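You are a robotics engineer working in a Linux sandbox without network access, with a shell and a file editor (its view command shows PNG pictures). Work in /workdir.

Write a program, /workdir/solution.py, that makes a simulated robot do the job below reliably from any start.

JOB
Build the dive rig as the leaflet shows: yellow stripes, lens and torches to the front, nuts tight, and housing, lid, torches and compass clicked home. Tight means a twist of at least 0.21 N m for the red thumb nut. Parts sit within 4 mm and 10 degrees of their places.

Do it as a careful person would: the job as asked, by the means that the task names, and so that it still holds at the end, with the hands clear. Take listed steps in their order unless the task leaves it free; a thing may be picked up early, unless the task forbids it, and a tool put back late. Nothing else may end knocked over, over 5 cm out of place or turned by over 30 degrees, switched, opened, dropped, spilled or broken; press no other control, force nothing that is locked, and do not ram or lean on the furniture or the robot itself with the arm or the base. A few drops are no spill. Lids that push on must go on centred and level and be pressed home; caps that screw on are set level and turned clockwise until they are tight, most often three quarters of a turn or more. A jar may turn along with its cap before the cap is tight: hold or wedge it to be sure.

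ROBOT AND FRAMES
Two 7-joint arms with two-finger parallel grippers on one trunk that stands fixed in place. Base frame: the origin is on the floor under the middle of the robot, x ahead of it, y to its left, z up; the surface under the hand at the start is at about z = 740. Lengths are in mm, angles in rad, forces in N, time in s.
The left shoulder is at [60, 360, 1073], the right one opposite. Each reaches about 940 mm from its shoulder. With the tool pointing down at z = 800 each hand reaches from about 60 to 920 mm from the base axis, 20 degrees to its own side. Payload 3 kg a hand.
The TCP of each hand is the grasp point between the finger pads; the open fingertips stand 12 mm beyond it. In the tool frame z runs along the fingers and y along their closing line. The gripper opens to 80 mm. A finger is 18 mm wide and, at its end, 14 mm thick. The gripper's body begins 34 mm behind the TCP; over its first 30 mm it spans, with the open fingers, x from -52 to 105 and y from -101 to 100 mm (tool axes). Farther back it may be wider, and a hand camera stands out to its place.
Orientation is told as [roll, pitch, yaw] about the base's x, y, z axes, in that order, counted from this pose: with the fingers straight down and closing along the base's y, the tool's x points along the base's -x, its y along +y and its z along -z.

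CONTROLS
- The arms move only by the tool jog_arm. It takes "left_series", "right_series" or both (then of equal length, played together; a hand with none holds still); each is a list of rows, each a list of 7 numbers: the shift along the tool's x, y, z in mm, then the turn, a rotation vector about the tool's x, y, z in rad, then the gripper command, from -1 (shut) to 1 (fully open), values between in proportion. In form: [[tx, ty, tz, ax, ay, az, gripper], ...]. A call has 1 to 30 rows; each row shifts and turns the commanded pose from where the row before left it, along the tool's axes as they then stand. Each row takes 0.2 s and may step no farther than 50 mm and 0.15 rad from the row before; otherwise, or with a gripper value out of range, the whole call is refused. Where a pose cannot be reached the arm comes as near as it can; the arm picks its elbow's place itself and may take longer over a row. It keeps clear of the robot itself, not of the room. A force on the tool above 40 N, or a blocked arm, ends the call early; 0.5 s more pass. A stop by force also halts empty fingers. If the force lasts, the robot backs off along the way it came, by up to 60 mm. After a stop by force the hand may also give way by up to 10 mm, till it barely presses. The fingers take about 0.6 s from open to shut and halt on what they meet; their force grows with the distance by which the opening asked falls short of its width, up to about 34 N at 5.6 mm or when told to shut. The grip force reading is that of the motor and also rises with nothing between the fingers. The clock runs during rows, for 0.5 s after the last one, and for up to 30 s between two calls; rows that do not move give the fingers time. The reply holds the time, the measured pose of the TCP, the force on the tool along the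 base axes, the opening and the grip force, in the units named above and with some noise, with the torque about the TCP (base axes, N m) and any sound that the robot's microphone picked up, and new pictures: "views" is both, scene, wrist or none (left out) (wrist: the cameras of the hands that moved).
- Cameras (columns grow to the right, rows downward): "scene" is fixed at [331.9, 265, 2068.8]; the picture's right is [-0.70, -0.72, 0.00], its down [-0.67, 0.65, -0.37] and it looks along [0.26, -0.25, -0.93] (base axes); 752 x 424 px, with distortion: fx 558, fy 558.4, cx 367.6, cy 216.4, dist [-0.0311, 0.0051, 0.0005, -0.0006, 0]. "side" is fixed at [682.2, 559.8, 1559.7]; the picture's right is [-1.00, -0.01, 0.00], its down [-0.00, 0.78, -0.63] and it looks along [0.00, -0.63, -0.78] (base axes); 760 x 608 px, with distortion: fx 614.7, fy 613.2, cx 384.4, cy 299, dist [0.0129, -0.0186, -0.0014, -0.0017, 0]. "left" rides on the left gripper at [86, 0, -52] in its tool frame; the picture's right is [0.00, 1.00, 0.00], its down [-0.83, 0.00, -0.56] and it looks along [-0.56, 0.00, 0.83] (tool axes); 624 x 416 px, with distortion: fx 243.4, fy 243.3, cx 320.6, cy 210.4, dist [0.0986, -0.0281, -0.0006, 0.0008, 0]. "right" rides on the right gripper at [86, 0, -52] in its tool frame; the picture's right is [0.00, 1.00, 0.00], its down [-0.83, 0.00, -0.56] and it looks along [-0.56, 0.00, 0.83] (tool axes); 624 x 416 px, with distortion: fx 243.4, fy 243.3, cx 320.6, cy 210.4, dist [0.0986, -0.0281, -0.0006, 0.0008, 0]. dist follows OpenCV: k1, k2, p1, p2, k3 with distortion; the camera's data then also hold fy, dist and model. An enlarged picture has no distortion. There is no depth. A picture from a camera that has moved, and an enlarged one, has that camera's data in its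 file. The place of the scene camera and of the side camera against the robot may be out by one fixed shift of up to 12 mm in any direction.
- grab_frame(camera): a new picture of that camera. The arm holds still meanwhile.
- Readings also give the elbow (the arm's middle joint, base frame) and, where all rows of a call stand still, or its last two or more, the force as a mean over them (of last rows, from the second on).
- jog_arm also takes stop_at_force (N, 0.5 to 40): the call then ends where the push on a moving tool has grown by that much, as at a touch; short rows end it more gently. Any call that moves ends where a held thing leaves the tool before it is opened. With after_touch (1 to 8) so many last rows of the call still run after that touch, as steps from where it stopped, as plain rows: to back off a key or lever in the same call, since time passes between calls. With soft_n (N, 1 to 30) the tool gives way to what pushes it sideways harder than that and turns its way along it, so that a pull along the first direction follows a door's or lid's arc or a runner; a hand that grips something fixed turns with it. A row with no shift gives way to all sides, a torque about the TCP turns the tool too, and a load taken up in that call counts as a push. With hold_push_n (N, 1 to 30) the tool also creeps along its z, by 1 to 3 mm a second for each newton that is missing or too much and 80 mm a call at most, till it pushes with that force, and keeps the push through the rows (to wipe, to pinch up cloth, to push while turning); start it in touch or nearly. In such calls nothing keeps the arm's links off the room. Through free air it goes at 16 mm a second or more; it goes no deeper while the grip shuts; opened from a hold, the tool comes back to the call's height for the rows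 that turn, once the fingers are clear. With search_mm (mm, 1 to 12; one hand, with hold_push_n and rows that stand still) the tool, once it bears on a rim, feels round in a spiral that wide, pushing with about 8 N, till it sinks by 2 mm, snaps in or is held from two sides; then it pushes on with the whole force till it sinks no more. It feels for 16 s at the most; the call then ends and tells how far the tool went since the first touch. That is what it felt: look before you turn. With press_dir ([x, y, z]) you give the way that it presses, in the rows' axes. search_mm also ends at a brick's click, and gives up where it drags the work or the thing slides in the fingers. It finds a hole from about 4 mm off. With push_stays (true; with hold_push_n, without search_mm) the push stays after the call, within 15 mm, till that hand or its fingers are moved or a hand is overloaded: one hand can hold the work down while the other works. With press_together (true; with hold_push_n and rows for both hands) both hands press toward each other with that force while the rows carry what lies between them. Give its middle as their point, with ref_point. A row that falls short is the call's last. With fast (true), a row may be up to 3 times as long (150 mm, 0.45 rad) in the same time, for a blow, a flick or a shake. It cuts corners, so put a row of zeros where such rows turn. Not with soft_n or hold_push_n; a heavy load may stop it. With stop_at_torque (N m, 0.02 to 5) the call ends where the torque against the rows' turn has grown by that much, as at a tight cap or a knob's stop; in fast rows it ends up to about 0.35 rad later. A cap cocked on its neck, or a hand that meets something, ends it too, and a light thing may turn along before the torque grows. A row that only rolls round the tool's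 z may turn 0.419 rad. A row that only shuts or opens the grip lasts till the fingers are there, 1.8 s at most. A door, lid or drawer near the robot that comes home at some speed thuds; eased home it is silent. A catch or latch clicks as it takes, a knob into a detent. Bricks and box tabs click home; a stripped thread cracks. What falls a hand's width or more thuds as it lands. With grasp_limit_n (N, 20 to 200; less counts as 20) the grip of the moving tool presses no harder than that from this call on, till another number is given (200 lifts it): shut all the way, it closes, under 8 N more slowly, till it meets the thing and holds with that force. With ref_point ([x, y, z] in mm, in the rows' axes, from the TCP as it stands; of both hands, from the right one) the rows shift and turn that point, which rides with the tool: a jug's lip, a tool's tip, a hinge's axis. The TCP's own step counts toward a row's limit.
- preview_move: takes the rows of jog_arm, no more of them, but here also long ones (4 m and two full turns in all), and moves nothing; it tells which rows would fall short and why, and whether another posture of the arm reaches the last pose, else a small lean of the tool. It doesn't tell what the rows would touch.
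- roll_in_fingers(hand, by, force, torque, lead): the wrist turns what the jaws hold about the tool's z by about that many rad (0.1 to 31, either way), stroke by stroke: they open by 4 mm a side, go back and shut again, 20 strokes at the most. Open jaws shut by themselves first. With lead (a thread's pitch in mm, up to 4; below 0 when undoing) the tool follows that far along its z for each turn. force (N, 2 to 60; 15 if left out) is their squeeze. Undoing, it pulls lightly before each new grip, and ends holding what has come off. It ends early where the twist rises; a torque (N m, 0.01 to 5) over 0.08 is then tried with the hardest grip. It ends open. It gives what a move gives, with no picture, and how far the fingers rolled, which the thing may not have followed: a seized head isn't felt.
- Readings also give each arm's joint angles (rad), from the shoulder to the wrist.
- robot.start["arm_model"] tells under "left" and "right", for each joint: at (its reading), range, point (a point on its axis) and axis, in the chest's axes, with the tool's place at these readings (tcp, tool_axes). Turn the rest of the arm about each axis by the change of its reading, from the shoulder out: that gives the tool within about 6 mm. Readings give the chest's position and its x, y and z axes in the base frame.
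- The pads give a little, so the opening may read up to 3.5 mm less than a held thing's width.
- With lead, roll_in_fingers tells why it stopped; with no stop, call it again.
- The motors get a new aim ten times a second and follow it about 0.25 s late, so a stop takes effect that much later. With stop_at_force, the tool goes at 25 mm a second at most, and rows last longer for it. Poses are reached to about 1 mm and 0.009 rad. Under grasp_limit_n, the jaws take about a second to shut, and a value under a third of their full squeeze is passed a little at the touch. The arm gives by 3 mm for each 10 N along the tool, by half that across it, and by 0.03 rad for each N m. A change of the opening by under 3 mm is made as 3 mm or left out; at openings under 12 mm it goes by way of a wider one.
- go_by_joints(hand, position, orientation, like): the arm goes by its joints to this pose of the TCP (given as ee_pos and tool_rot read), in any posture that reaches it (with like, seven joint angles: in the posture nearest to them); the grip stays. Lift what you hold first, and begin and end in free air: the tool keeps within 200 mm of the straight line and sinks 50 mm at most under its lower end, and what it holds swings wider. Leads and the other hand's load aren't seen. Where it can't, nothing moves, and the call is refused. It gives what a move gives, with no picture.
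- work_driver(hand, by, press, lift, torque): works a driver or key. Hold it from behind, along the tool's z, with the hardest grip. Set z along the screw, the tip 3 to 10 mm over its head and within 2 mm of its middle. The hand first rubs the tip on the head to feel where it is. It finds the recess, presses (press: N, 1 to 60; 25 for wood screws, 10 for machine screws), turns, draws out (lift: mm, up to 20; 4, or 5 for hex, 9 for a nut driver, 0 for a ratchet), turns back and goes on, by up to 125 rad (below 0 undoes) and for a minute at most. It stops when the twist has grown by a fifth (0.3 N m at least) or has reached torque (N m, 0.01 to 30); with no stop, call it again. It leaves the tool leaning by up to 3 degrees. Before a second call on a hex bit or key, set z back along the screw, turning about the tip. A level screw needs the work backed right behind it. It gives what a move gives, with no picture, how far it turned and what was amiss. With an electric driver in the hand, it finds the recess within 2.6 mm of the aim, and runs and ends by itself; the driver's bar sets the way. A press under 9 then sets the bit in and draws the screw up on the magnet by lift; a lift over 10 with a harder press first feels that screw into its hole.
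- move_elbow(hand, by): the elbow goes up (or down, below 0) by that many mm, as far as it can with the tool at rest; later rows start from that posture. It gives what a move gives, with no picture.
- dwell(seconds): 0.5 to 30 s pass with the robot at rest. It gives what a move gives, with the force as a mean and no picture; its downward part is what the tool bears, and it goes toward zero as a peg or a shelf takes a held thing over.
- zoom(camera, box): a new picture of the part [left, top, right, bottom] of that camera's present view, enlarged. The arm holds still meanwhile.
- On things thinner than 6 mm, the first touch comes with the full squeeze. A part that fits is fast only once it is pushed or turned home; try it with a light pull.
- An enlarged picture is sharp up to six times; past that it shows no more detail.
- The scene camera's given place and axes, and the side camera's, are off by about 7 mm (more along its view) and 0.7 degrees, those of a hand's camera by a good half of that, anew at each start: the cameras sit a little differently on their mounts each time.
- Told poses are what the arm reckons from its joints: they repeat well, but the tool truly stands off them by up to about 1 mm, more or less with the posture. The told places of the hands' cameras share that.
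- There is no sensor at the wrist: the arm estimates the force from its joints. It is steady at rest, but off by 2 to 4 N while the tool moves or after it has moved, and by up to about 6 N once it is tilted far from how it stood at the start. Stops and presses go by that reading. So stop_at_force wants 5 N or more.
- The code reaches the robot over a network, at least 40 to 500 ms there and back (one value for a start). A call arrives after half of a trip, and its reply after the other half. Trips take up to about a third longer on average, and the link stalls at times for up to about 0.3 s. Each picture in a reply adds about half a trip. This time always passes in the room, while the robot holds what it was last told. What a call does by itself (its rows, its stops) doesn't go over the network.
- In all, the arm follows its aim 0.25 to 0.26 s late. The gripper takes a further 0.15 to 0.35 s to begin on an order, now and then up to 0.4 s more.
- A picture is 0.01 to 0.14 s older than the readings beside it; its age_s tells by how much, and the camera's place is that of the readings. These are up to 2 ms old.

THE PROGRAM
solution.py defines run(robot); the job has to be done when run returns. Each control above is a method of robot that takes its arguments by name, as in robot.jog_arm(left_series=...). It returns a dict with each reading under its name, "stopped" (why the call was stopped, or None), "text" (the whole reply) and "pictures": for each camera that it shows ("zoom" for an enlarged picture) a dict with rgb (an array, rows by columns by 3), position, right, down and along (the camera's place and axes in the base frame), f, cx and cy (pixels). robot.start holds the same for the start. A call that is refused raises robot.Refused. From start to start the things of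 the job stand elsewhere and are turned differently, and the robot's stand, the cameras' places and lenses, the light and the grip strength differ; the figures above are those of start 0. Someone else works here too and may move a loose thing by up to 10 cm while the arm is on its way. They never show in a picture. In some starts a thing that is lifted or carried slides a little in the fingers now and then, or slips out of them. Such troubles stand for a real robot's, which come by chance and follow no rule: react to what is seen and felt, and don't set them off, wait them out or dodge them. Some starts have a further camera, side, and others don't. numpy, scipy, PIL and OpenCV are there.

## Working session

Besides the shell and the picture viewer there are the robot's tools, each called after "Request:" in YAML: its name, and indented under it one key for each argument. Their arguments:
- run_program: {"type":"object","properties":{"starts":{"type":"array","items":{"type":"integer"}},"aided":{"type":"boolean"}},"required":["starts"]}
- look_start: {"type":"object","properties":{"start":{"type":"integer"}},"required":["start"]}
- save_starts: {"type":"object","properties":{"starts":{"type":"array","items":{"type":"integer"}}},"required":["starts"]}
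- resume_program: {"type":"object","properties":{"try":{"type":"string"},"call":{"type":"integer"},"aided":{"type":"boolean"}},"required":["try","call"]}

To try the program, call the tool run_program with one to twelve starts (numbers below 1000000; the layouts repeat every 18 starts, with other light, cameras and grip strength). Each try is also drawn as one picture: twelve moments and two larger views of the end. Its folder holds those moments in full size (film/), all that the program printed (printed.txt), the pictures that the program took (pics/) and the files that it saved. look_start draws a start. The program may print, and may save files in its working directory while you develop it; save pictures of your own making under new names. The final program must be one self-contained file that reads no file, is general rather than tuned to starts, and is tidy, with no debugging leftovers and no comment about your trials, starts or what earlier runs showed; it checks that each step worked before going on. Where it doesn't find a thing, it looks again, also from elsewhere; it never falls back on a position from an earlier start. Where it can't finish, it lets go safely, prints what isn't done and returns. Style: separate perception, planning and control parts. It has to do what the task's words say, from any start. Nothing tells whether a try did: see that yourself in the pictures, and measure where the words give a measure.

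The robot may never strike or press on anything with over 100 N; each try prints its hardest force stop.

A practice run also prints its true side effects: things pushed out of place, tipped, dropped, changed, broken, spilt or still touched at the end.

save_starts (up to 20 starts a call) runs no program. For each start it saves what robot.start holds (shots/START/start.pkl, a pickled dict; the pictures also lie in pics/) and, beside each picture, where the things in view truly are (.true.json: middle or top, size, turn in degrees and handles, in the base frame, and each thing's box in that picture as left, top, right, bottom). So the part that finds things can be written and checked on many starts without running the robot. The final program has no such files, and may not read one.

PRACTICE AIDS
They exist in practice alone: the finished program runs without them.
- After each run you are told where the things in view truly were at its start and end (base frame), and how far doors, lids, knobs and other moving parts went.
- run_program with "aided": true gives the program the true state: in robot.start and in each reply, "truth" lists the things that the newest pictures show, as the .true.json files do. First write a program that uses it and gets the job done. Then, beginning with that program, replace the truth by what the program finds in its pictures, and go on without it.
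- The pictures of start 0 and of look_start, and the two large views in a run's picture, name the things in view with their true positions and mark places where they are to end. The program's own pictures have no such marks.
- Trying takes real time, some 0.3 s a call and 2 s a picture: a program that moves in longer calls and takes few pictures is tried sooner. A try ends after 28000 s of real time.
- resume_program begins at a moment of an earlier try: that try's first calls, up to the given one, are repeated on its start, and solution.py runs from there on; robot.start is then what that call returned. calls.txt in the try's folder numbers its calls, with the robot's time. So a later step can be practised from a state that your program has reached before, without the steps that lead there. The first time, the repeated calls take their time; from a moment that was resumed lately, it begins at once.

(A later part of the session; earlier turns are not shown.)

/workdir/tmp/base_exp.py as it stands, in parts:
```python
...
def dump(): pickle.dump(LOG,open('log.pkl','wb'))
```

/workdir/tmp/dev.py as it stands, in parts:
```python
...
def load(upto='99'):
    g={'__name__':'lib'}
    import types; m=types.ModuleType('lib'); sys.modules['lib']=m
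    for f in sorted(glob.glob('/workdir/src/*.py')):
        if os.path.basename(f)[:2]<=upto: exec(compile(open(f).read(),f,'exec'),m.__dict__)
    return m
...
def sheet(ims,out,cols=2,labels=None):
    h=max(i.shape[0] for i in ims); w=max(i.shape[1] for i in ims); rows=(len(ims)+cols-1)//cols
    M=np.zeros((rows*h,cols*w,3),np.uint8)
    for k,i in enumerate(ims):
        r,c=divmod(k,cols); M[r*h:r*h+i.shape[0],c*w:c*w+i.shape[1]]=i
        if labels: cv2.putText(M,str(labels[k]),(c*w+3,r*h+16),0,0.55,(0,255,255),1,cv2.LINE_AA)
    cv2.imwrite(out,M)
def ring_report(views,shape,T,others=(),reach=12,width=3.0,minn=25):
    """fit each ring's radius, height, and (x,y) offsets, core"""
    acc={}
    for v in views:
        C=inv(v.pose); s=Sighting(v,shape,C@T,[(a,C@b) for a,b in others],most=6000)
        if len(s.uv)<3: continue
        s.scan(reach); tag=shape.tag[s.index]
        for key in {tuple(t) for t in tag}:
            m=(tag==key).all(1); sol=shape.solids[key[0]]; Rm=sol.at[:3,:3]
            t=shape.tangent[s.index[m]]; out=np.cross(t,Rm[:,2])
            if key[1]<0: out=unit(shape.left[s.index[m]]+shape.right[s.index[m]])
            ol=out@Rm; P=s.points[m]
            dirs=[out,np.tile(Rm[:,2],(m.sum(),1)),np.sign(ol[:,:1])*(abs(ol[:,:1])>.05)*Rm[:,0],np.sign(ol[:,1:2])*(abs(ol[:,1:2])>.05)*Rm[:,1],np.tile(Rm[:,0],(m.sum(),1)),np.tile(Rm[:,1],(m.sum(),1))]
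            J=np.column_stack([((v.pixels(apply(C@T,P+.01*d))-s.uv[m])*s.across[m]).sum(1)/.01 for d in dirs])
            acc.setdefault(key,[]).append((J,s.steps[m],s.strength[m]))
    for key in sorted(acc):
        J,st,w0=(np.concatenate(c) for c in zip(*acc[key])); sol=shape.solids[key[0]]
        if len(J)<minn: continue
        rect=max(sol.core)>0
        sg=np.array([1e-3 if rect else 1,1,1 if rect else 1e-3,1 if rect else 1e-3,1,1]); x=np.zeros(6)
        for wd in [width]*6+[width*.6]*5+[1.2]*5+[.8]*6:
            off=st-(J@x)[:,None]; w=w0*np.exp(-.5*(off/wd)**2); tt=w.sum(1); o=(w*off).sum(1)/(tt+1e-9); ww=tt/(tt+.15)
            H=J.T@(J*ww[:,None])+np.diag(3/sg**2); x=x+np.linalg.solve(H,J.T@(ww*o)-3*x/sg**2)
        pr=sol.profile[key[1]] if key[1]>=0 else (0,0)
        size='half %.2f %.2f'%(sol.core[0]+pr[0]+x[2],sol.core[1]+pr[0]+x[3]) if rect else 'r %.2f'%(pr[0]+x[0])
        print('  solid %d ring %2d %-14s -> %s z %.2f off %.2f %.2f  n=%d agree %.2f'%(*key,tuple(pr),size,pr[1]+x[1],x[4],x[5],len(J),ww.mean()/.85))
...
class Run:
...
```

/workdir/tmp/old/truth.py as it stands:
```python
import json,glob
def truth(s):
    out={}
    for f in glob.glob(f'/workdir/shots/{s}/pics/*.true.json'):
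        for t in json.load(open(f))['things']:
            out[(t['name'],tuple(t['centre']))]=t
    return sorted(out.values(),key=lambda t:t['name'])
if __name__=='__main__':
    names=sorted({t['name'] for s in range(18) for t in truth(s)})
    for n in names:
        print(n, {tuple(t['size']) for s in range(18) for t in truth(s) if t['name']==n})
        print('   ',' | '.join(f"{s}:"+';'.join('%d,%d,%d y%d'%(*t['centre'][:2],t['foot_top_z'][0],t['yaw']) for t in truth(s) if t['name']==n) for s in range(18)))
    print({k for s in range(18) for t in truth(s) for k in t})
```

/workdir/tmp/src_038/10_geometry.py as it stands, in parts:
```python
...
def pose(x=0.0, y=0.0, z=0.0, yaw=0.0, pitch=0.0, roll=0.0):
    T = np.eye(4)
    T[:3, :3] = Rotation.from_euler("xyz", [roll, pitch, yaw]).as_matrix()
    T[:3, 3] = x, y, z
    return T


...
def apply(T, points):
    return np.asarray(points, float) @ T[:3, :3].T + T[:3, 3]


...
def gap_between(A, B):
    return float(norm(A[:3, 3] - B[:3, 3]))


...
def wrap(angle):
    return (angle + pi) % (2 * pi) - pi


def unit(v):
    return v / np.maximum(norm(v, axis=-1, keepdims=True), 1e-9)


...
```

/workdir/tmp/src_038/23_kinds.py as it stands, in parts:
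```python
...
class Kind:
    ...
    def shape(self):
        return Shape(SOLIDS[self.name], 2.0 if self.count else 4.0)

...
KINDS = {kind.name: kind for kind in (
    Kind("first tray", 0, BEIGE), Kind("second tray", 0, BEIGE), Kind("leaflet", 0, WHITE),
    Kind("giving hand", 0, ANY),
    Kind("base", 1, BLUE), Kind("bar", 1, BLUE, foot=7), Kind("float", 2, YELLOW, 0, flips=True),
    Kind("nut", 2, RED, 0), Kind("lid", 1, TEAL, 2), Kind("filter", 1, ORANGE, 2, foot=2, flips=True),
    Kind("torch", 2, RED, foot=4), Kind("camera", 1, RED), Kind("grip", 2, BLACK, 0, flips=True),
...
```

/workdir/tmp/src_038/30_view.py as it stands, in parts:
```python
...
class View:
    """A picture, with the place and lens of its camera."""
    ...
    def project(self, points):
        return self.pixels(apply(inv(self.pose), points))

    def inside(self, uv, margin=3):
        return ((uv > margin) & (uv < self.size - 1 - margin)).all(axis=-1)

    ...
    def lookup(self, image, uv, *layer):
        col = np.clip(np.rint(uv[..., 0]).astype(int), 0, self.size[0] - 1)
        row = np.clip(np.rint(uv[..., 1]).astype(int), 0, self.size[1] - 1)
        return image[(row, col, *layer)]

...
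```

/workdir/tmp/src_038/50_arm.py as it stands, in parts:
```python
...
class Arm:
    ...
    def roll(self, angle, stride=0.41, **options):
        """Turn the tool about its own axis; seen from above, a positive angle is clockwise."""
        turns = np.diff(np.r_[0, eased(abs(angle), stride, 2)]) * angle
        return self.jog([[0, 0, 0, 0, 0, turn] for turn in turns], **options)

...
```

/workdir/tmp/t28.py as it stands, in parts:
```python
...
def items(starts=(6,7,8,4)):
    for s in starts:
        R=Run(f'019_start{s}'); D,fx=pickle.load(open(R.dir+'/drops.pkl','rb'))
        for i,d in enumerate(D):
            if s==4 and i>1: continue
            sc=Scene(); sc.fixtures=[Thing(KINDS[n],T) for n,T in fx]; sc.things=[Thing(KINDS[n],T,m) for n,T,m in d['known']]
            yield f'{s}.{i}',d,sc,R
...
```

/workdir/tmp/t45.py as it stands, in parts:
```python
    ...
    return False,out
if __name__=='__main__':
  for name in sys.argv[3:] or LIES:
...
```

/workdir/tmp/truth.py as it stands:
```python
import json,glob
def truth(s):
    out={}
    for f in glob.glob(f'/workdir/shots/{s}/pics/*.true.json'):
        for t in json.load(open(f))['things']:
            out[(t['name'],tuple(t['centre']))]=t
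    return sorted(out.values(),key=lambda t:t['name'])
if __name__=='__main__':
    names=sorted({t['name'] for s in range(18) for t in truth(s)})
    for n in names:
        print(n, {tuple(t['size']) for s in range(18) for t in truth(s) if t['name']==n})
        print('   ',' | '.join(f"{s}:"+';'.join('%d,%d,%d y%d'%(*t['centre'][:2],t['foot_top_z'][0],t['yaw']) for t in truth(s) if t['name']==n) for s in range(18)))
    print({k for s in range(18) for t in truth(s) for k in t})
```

View /workdir/tmp/m1.png

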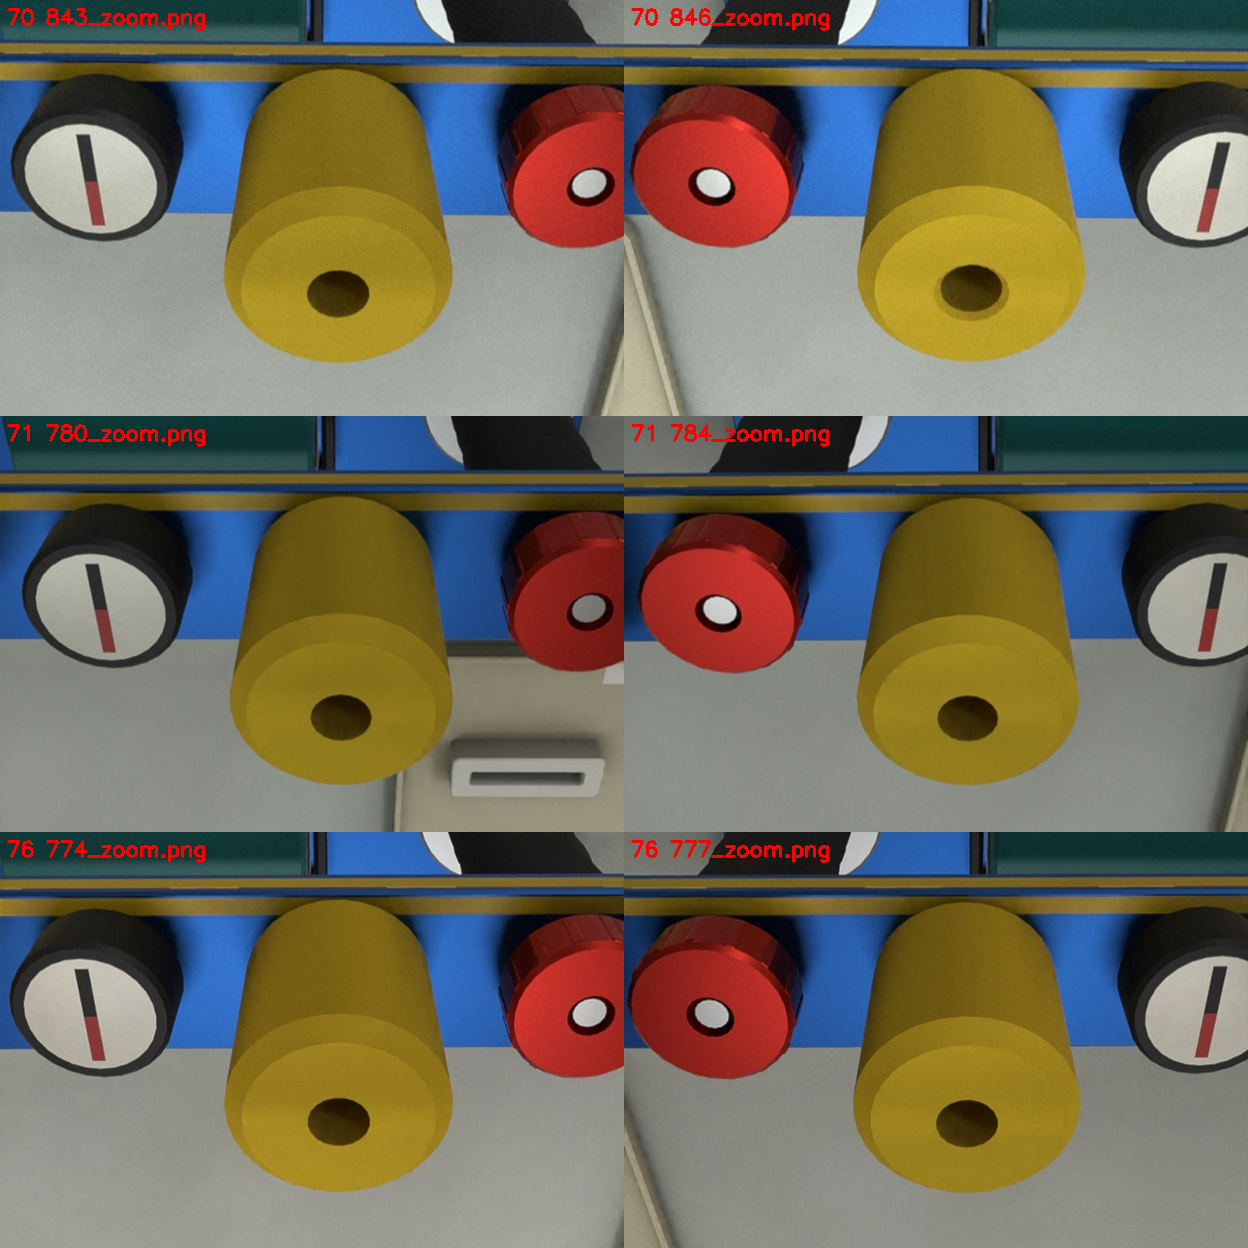

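```bash
cd /workdir; cat tmp/hooks.py; cat tmp/x1.py; cat tmp/build.py; ls runs/*/log.pkl | sed 's/runs.//; s/.log.pkl//' | tr '\n' ' '; nproc; cat src/32z_tumble.py
```

```text
# ---- development hooks ----
import pickle, time, traceback, os
np.set_printoptions(precision=3, suppress=True, linewidth=200)
_LOG = []; _OUT = []; _T0 = time.process_time()
def _fmt(a):
    if isinstance(a, Fit):
        p = '' if a.pose is None else ' @%.1f,%.1f,%.1f y%.1f l%.2f' % (*a.pose[:3, 3], np.degrees(heading(a.pose)), lean(a.pose))
        return '#%d ' % getattr(a, 'number', -1) + 'e%.2f c%.2f n%d in%.1f x=%s%s' % (a.edges, a.colours, a.count, a.in_picture, ','.join('%.3g' % round(v, 3 if abs(v) < .095 else 2) for v in a.x), p)
    return '%.2f' % a if isinstance(a, float) else str(a)
def TRACE(*a):
    _OUT.append('[%d] ' % len(_LOG) + ' '.join(map(_fmt, a)))
_KNOWN = ('t:', 'left_', 'right_', 'chest ', 'left joints', 'right joints')
class _Rec:
    def __init__(s, robot): s._r = robot; s.start = robot.start; s.Refused = robot.Refused
    def __getattr__(s, name):
        def call(**k):
            r = getattr(s._r, name)(**k)
            _LOG.append((name, k, dict(r)))
            if name not in ('zoom', 'grab_frame'):
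                extra = [l for l in r['text'].split('\n') if l.strip() and not l.startswith(_KNOWN + ('stops so far', 'stopped in'))]
                if extra or r['stopped']: TRACE('   !', name, r.get('t'), (r['stopped'] or '')[:110], '|', ' / '.join(extra)[:330])
            return r
        return call
_FITS = []
_view_init, _fit_pose = View.__init__, fit_pose
def _vi(self, *a, **k): _view_init(self, *a, **k); self.number = len(_LOG) - 1
View.__init__ = _vi
def _names(bodies): return [(next((n for n, k in KINDS.items() if k.__dict__.get('shape') is s), None), T) for s, T in bodies]
def fit_pose(views, bodies, sigma, others=(), frame=None, **o):
    r = _fit_pose(views, bodies, sigma, others, frame, **o); r.number = len(_FITS)
    _FITS.append(dict(views=[(v.number, v.pose, v.grey) for v in views], bodies=_names(bodies), others=_names(others), sigma=sigma, frame=frame, pose=r.pose, score=r.score))
    return r
def _state(b):
    return dict(fix=[(t.kind.name, t.pose) for t in b.scene.fixtures], things=[(t.kind.name, t.pose, t.mounted) for t in b.scene.things],
                arms=[(a.mount, a.grey, a.asked) for a in b.arms], loads=[(b.scene.things.index(a.load), a.in_hand, a.held_width) if a.load in b.scene.things else None for a in b.arms], done={STEPS.index(k): b.scene.things.index(v) for k, v in b.done.items()}, clicked=[STEPS.index(k) for k in b.clicked], lost=[(t.kind.name, t.pose) for t in b.scene.lost], start=_START[0], calls=len(_LOG) + _OFFSET[0])
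def _restore(b, st):
    b.scene.fixtures = [Thing(KINDS[n], T) for n, T in st['fix']]; b.scene.things = [Thing(KINDS[n], T, m) for n, T, m in st['things']]
    for a, (m, g, k) in zip(b.arms, st['arms']): a.mount, a.grey, a.asked = m, g, k
    for a, l in zip(b.arms, st.get('loads', ())):
        if l: a.load, a.in_hand, a.held_width = b.scene.things[l[0]], l[1], l[2]
    b.done = {STEPS[k]: (min(b.scene.named(STEPS[k].part, True), key=lambda t: gap_between(t.pose, b.seat(STEPS[k]))) if v is True else b.scene.things[v]) for k, v in st['done'].items()}
    b.clicked = {STEPS[k] for k in st.get('clicked', [k for k in st['done'] if STEPS[k].clicks])}; b.scene.lost = [Thing(KINDS[n], T) for n, T in st.get('lost', ())]
_STATES = {}; _START = []; _OFFSET = [0]
def CHECKPOINT(b, name):
    name = name or 'T%d' % len(_LOG); _STATES[name] = _state(b); TRACE('=====', name, 't=%s' % b.link.reading['t'], 'cpu %.0f' % (time.process_time() - _T0))
    if name == STOP: raise SystemExit
def run(robot):
    robot = _Rec(robot); st = pickle.loads(RESUME) if RESUME else None
    if st: robot.start = {**st['start'], **robot.start}; _OFFSET[0] = st['calls']
    _START.append({k: v for k, v in robot.start.items() if k not in ('pictures', 'truth')})
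    try:
        b = Builder(robot)
        if st:
            _restore(b, st)
            for a in b.arms: b.persist(b.empty_hand, a)
        try: b.build()
        except Trouble as e: _OUT.append('GAVE UP %s' % e); print(_OUT[-1])
        b.withdraw(); print('not done', b.not_done())
    except SystemExit: pass
    except Trouble as e: _OUT.append('GAVE UP %s' % e); print(_OUT[-1])
    except BaseException: _OUT.append(traceback.format_exc()[-1200:]); print(_OUT[-1][-200:])
    finally:
        open('trace.txt', 'w').write('\n'.join(_OUT) + '\n'); pickle.dump(_STATES, open('states.pkl', 'wb'))
        for n, k, r in _LOG:
            for p in r['pictures'].values(): p['rgb'] = cv2.imencode('.jpg', np.asarray(p['rgb']), [1, 97])[1]
        pickle.dump((_START[0], _LOG, _FITS), open('log.pkl', 'wb')); print('calls', len(_LOG), 't', b.link.reading['t'], 'cpu %.0f' % (time.process_time() - _T0))
# development only: open the fingers at a random moment of a carry, at most once for each part
_go = Arm.go; _dropped = set(); _rng = []
def _go2(self, way):
    if not _rng: _rng.append(np.random.default_rng(int(abs(_START[0]['left_ee_pos'][1] * 1000 + _START[0]['right_ee_pos'][0] * 10)) + SEED))
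    t = self.load; rng = _rng[0]
    key = t and (t.kind.name, sum(x.mounted for x in _B[0].scene.things))
    if not t or key in _dropped or len(way) < 6: return _go(self, way)
    _dropped.add(key)
    if rng.random() > CHANCE.get(t.kind.name, CHANCE['']): return _go(self, way)
    k = 1 + int((len(way) - 4) * rng.random() ** 1.5)
    self.follow(way[:k], rest=0); self.asked = self.width + 6; TRACE('DROPPED', t.kind.name, t.pose[:3, 3].round())
    self.follow(way[k:k + 4])
    raise Trouble('dropped on purpose')
Arm.go = _go2
_B = []; _init = Builder.__init__
def _init2(self, robot): _init(self, robot); _B.append(self)
Builder.__init__ = _init2
SEED=23; CHANCE={'':0.25,'camera':0.3,'housing':0.3,'filter':0.3,'base':0.15,'weight':0.12,'grip':0.15,'float':0.15,'nut':0.3,'bar':0.4,'torch':0.25,'compass':0.4}
"""python tmp/build.py [stop=NAME] [resume=RUN:NAME] | final"""
import glob,sys,pickle,re
src='\n\n\n'.join(open(f).read().strip('\n') for f in sorted(glob.glob('/workdir/src/*.py')))+'\n'
o=dict(a.split('=') for a in sys.argv[1:] if '=' in a)
if 'final' in sys.argv:
    src=re.sub(r'(?m)^ *(TRACE|CHECKPOINT)\(.*\n','',src)
else:
    st=None
    if 'resume' in o:
        d,n=o['resume'].split(':'); s=pickle.load(open(f'/workdir/runs/{d}/states.pkl','rb'))[n]; st=pickle.dumps(s); print('resume at call',s['calls'])
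    src+=open('/workdir/tmp/hooks.py').read()+(open('/workdir/tmp/'+o['extra']).read() if 'extra' in o else '')+f'STOP={o.get("stop")!r}\nRESUME={st!r}\n'
compile(src,'solution.py','exec'); open('/workdir/solution.py','w').write(src)
005_start0 008_start0 010_start0 011_start1 011_start11 011_start12 011_start14 011_start16 011_start17 011_start2 011_start4 011_start8 011_start9 012_start0 013_start0 014_start0 015_start0 016_start0 017_start0 018_start1 018_start2 018_start3 018_start5 019_start4 019_start6 019_start7 019_start8 020_start1 020_start10 020_start11 020_start12 020_start13 020_start15 020_start5 020_start9 021_start1 022_start1 023_start20 023_start21 023_start23 023_start24 023_start25 023_start28 023_start30 023_start31 024_start22 024_start26 024_start27 024_start29 024_start32 024_start33 024_start49 024_start67 025_start22 026_start18 026_start19 026_start34 026_start35 026_start38 026_start39 026_start41 026_start42 028_start21 028_start38 028_start39 028_start41 028_start42 028_start43 028_start44 028_start45 029_start45 031_start50 031_start57 036_start22 036_start38 036_start50 036_start57 037_start58 037_start60 037_start61 037_start62 037_start63 037_start64 037_start65 037_start66 2
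class Tumbler:
    """Tries many poses of a thing, with any side up, against some pictures."""
    SIDES = Rotation.from_euler("xy", pi / 2 * np.array([[0, 0], [1, 0], [2, 0], [3, 0], [0, 1], [0, 3]]))

    def __init__(self, kind, views, others):
        shape, self.kind, self.views, self.others = kind.shape, kind, views, others
        self.rng, self.centre = np.random.default_rng(0), shape.surface.mean(axis=0)
        colours, counts = np.unique(shape.colour, return_counts=True)
        chosen = np.concatenate([self.some(shape.colour == c, 20 + 160 * n // counts.sum())
                                 for c, n in zip(colours, counts)])
        self.points, self.normals = shape.surface[chosen] - self.centre, shape.normal[chosen]
        self.colour = shape.colour[chosen]
        self.groups = (self.colour[:, None] == colours).astype(float)
        self.say = np.where(np.isin(colours, (ANY, CLEAR, STEEL)), 0.3, 1) * counts ** 0.3
        creases = self.some(shape.crease, 140)
        self.edge, self.tangent = shape.edge[creases] - self.centre, shape.tangent[creases]
        self.sides = shape.left[creases], shape.right[creases]
        self.maps = [self.unexplained(view, colours, others) for view in views]

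    def some(self, mask, most):
        return self.rng.permutation(np.flatnonzero(mask))[:most]

    @staticmethod
    def unexplained(view, colours, others):
        """The picture's colours, made neutral where known things show the same or may hide them."""
        out, known = view.colours.copy(), view.covered(others, margin=0)
        for colour in colours:
            layer = out[..., colour]
            layer[known] = np.maximum(layer[known], 0.3)
            layer[view.covered(others, colour)] = 0.4
        return out

    def scores(self, turns, middles):
        """How well colours and edges agree with each of these poses."""
        R, match, shown, edges = turns.as_matrix(), 0.0, 1e-9, 0.0
        for view, colours in zip(self.views, self.maps):
            C = inv(view.pose)
            toward = unit(np.einsum("nij,ni->nj", R, view.pose[:3, 3] - middles))

            def pixels(points):
                return view.pixels(points @ (C[:3, :3] @ R).swapaxes(1, 2) + apply(C, middles)[:, None])

            uv, seen = pixels(self.points), np.maximum(toward @ self.normals.T, 0)
            found = np.where(view.inside(uv, 0), view.lookup(colours, uv, self.colour), 0.3)
            match, shown = match + (seen * found) @ self.groups, shown + seen @ self.groups
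            seen = np.maximum(*(toward @ side.T for side in self.sides)) > 0
            uv = pixels(self.edge)
            run = (pixels(self.edge + self.tangent) - uv) @ [1, -1j]
            found = np.maximum((view.lookup(view.edginess, uv) * run ** 2).real, 0)
            edges = edges + (seen * found / (np.abs(run) + 1e-9)).sum(axis=1) / (seen * np.abs(run)).sum(axis=1)
        say = self.say * np.minimum(shown / self.groups.sum(axis=0) / len(self.views) * 6, 1)
        return (match / shown * say).sum(axis=1) / say.sum(axis=1) * (0.3 + 0.7 * edges / len(self.views))

    def throws(self, pixel, colour, top, count):
        """Random ways to lie, lower than top, that show a colour round a pixel of the first picture."""
        rng, view = self.rng, self.views[0]
        side, yaw = rng.integers(6, size=count), rng.uniform(0, 2 * pi, count)
        wobble = rng.normal(0, 0.25, (count, 3)) * rng.random((count, 1)) ** 2
        turns = Rotation.from_rotvec(yaw[:, None] * UP) * Rotation.from_rotvec(wobble) * self.SIDES[side]
        R = turns.as_matrix()
        height = TABLE - (R[:, 2] @ self.edge.T).min(axis=1) + (top - TABLE) * rng.random(count) ** 2
        toward = unit(view.pose[:3, 3] - view.on_plane(pixel[None], TABLE)[0]) @ R
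        seen = (np.maximum(toward @ self.normals.T, 0) + 1e-3) * ((self.colour == colour) | (colour == ANY))
        patch = np.einsum("nij,nj->ni", R, seen @ self.points / seen.sum(axis=1, keepdims=True))
        middles = view.on_plane(np.tile(pixel, (count, 1)), height + patch[:, 2]) - patch
        middles[:, :2] += rng.normal(0, self.kind.shape.radius / 4, (count, 2)) * rng.random((count, 1))
        return turns, middles, 2 * side + (yaw > pi)

    def best_poses(self, pixel, colour, top):
        """The best pose for each side that may be up and each half turn, as (score, pose), best first."""
        turns, middles, niche = self.throws(pixel, colour, top, 3000)
        scores, shape = self.scores(turns, middles), self.kind.shape
        best = np.array([np.argsort(-scores * (niche == k))[:4] for k in range(12)])
        for step in np.geomspace(shape.radius / 3, 1.0, 8 + int(shape.radius / 8)):
            parents = np.tile(best, 16).ravel()
            noise = self.rng.normal(0, step, (12, 64, 6)) * self.rng.random((12, 64, 6)) ** 2
            noise[:, :4] = 0
            noise = noise.reshape(-1, 6)
            turns = turns[parents] * Rotation.from_rotvec(noise[:, 3:] / shape.levers)
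            middles = middles[parents] + turns.apply(noise[:, :3])
            lowest = (turns.as_matrix()[:, 2] @ self.edge.T).min(axis=1)
            middles[:, 2] = np.clip(middles[:, 2] + lowest, TABLE, top) - lowest
            scores = self.scores(turns, middles)
            best = np.argsort(-scores.reshape(12, 64), axis=1)[:, :4] + 64 * np.arange(12)[:, None]
        return [(scores[k], twist(np.r_[middles[k], turns[int(k)].as_rotvec()]) @ pose(*-self.centre))
                for k in sorted(best[:, 0], key=lambda k: -scores[k])]

    def best_fit(self, guesses):
        """The best fit to the pictures' edges from any of these poses, or None."""
        shape = self.kind.shape
        sigma = np.r_[[max(1.5, shape.radius / 50)] * 3, 2 / shape.levers * [1, 1, self.kind.turns > 0]]
        fits = [fit_pose(self.views, [(shape, T)], sigma, self.others, T @ pose(*self.centre)) for T in guesses]
        return max((result for result in fits if apply(result.pose, shape.edge)[:, 2].min() > TABLE - 6),
                   key=lambda result: result.evidence, default=None)

    def best_turn(self, result, turns):
        """The best fit from a fitted pose, as it is or turned about its middle by one of these vectors."""
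        if not result or result.score < 0.22:
            return result
        middle = pose(*self.kind.shape.middle)
        return self.best_fit(result.pose @ middle @ twist([0, 0, 0, *turn]) @ inv(middle)
                             for turn in [[0, 0, 0], *turns])

    def best_lie(self, suspect, thorough=False):
        """The best fit to a suspect with any side up, or None."""
        guesses = self.best_poses(suspect.pixel, suspect.colour, suspect.top)[:6]
        result = self.best_turn(self.best_fit(T for score, T in guesses if score > 0.35), [])
        if thorough:
            slight = np.diag(np.minimum(10 / self.kind.shape.levers, 0.3))
            for turns in (np.r_[slight, -slight], pi * np.eye(3)):
                result = self.best_turn(result, turns)
        return result
```

```bash
cd /workdir/tmp; cat > t61.py <<'E'
from dev import *
out=[]
for d in sorted(glob.glob('/workdir/runs/0[23]*/log.pkl')):
    name=d.split('/')[-2]
    try:
        R=Run.__new__(Run); R.dir=os.path.dirname(d); R.start,R.log,R.fits=pickle.load(open(d,'rb'))
    except Exception as e: print(name,e); continue
    seen=set()
    for k,f in reversed(list(enumerate(R.fits))):
        n=f['bodies'][0][0]
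        if n in('weight','grip','float') and len(f['views'])==2 and f['score']>0.3 and f['sigma'][1]==0.3:
            key=f['views'][1][0]
            if key in seen: continue
            seen.add(key)
            if f['views'][1][0]<0: continue
            nm,kw,r=R.log[key]; p=dict(next(iter(r['pictures'].values())))
            out.append((name,k,n,f['pose'],p,f['views'][1][1],f['views'][1][2]))
    del R
pickle.dump(out,open('tops.pkl','wb')); print(len(out))
E
time python t61.py; cat > t62.py <<'E'
from dev import *
out=pickle.load(open('tops.pkl','rb'))
def mk(e):
    name,k,n,T,p,place,grey=e; p=dict(p); p['rgb']=cv2.imdecode(p['rgb'],1); return View(p,place,grey)
def face(e,half=10,px=60):
    v=mk(e); n,T=e[2],e[3]; h=KINDS[n].shape.high[2]; top=apply(T,[0,0,h]); c=v.pose[:3,3]-top; a=np.arctan2(c[1],c[0])
    F=pose(*top,a); g=np.linspace(-half,half,px); X,Y=np.meshgrid(g,g,indexing='ij')
    uv=v.project(apply(F,np.stack([X,Y,0*X],-1))).astype(np.float32)
    im=cv2.remap(cv2.GaussianBlur(v.rgb[:,:,::-1].copy(),(0,0),.8),uv[...,0],uv[...,1],cv2.INTER_LINEAR).astype(float)
    return np.clip(im/np.percentile(im,90)*220,0,255).astype(np.uint8)
if __name__=='__main__':
    kind=sys.argv[1]; last={}
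    for i,e in enumerate(out):
        if e[2]==kind and e[0][:3] in('023','024','026','028','037'): last.setdefault((e[0],e[3][1,3]>0),i)
    ids=list(last.values()); print(len(ids))
    ims=[]
    for i in ids:
        im=face(out[i],px=100); cv2.putText(im,str(i),(1,11),0,.4,(0,0,255)); ims.append(im)
    sheet(ims,sys.argv[2],14)
E
python t62.py grip a.png; python t62.py weight b.png; python t62.py float c.png; python -c "
import cv2,numpy as np
cv2.imwrite('m1.png',np.vstack([cv2.imread(f) for f in ('a.png','b.png','c.png')]))"
```

```text
564
72
73
68
real	0m1.997s
user	0m1.488s
sys	0m0.513s
```

View /workdir/tmp/m1.png

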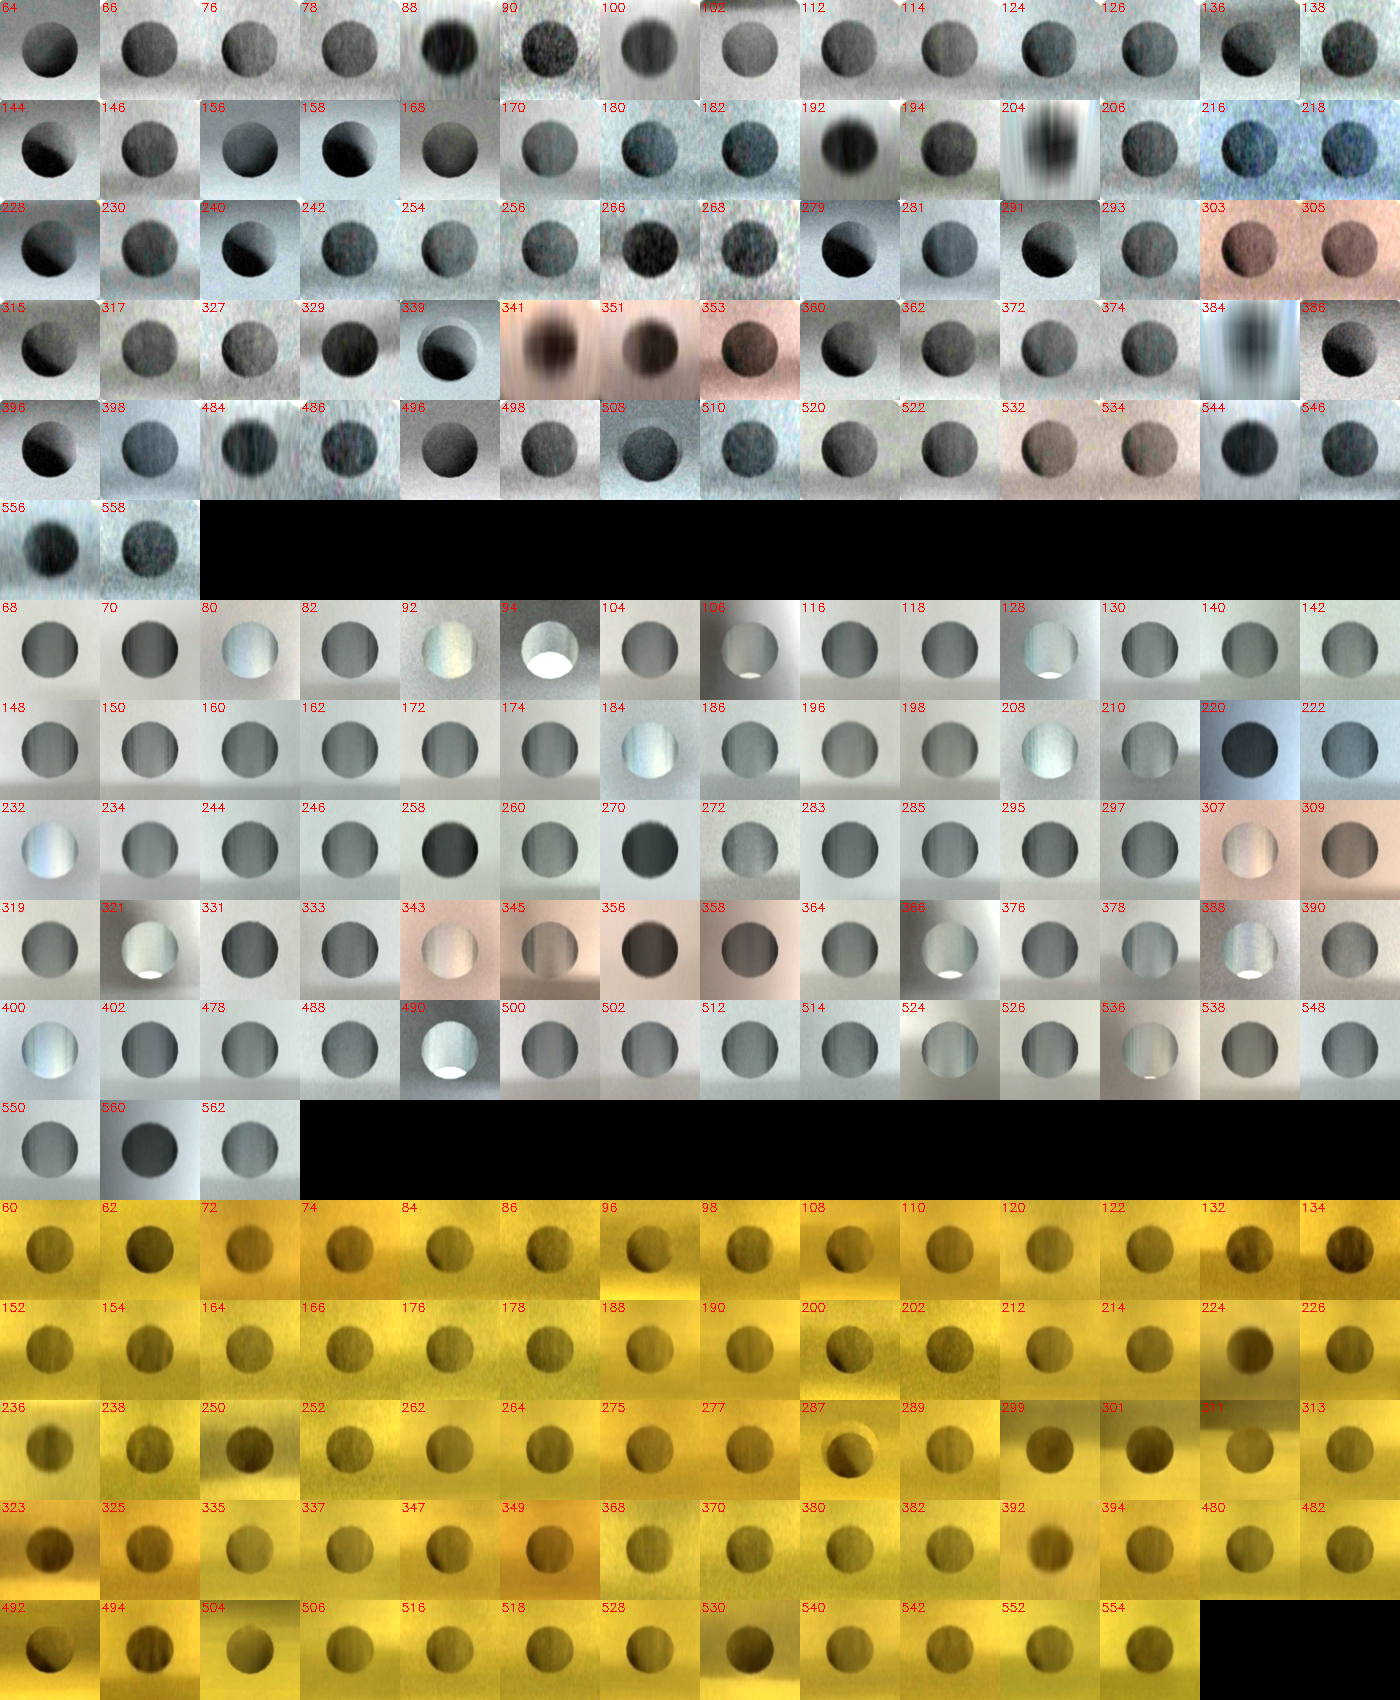

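```bash
cd /workdir/tmp; cat > t63.py <<'E'
from dev import *
out=[]
for d in sorted(glob.glob('/workdir/runs/0[23]*/log.pkl')):
    name=d.split('/')[-2]
    start,log,fits=pickle.load(open(d,'rb')); best={}
    for k,f in enumerate(fits):
        if f['bodies'][0][0]=='compass' and f['score']>0.4 and all(v[0]>=0 for v in f['views']):
            key=tuple(v[0] for v in f['views'])
            if key not in best or f['score']>best[key][1]['score']: best[key]=(k,f)
    for key,(k,f) in best.items():
        vs=[]
        for n,place,grey in f['views']:
            nm,kw,r=log[n]; vs.append((dict(next(iter(r['pictures'].values()))),place,grey))
        out.append((name,k,f['pose'],f['score'],vs,list(f['sigma'])))
pickle.dump(out,open('compass.pkl','wb')); print(len(out))
E
python t63.py; cat > t64.py <<'E'
from dev import *
out=pickle.load(open('compass.pkl','rb'))
def mk(p,place,grey):
    p=dict(p); p['rgb']=cv2.imdecode(p['rgb'],1); return View(p,place,grey)
def needle(views,T):
    angles=np.arange(72)*pi/36
    rays=np.array([apply(T@pose(yaw=a),[[0,y,19] for y in range(3,10)]) for a in angles])
    readings=[]
    for v in views:
        c=unit(v.pose[:3,3]-T[:3,3]-19*T[:3,2])@T[:3,2]
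        uv=v.project(rays)
        if c>0.3 and v.inside(uv).all():
            sh=v.lookup(v.balanced,uv).mean(axis=1); sh/=np.median(sh,axis=0)
            dark=1-sh[:,1]; red=sh[:,0]-sh[:,1]
            both=np.minimum(dark,np.roll(dark,36)); r=red-np.roll(red,36)
            k=np.argmax(both+r)
            readings.append((both[k],r[k],wrap(angles[k]),c,v.focal[0]/gap_between(v.pose,T),v))
    return readings
def crop(v,T,a):
    g=np.linspace(-17,17,70); X,Y=np.meshgrid(g,-g)
    uv=v.project(apply(T@pose(yaw=a),np.stack([X,Y,0*X+19],-1))).astype(np.float32)
    return cv2.remap(v.rgb[:,:,::-1].copy(),uv[...,0],uv[...,1],cv2.INTER_LINEAR)
rows=[]
for i,(name,k,T,score,vs,sigma) in enumerate(out):
    for d,r,a,c,res,v in needle([mk(*v) for v in vs],T):
        rows.append((i,name,k,score,d,r,a,c,res,crop(v,T,a)))
pickle.dump(rows,open('needle.pkl','wb'))
A=np.array([r[3:9] for r in rows]); print(len(A))
for lo,hi in((0,.8),(.8,1.3),(1.3,2),(2,3),(3,30)):
    m=(A[:,5]>=lo)&(A[:,5]<hi); B=A[m]
    print(lo,hi,m.sum(),'dark',np.percentile(B[:,1],[1,5,50]).round(2),'red',np.percentile(B[:,2],[1,5,50]).round(2),'agree',(abs(B[:,3])<.2).mean().round(2),'flip',(abs(B[:,3])>2.9).mean().round(2))
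E
time python t64.py
```

```text
706
751
0 0.8 42 dark [-0.12 -0.09  0.15] red [0.  0.  0.1] agree 0.31 flip 0.12
0.8 1.3 247 dark [-0.    0.24  0.55] red [0.03 0.1  0.22] agree 0.36 flip 0.33
1.3 2 164 dark [0.5  0.54 0.62] red [0.2  0.23 0.31] agree 0.48 flip 0.41
2 3 124 dark [0.43 0.53 0.68] red [0.21 0.28 0.4 ] agree 0.56 flip 0.35
3 30 174 dark [0.47 0.57 0.66] red [0.26 0.39 0.45] agree 0.5 flip 0.43
real	0m5.616s
user	0m5.641s
sys	0m0.955s
```

```bash
cd /workdir/tmp; cat > t65.py <<'E'
from dev import *
rows=pickle.load(open('needle.pkl','rb'))
rows.sort(key=lambda r:min(r[4],2*r[5]))
sel=rows[:72]+rows[72::14][:54]
ims=[]
for r in sel:
    im=np.zeros((94,78,3),np.uint8); im[:70,:70]=r[-1]
    cv2.putText(im,'%.2f %.2f'%(r[4],r[5]),(0,80),0,.36,(0,255,255)); cv2.putText(im,'%d c%.1f'%(np.degrees(r[6]),r[7]),(0,91),0,.36,(0,255,255)); ims.append(im)
sheet(ims,'m1.png',18)
E
python t65.py
```

```text
(no output)
```

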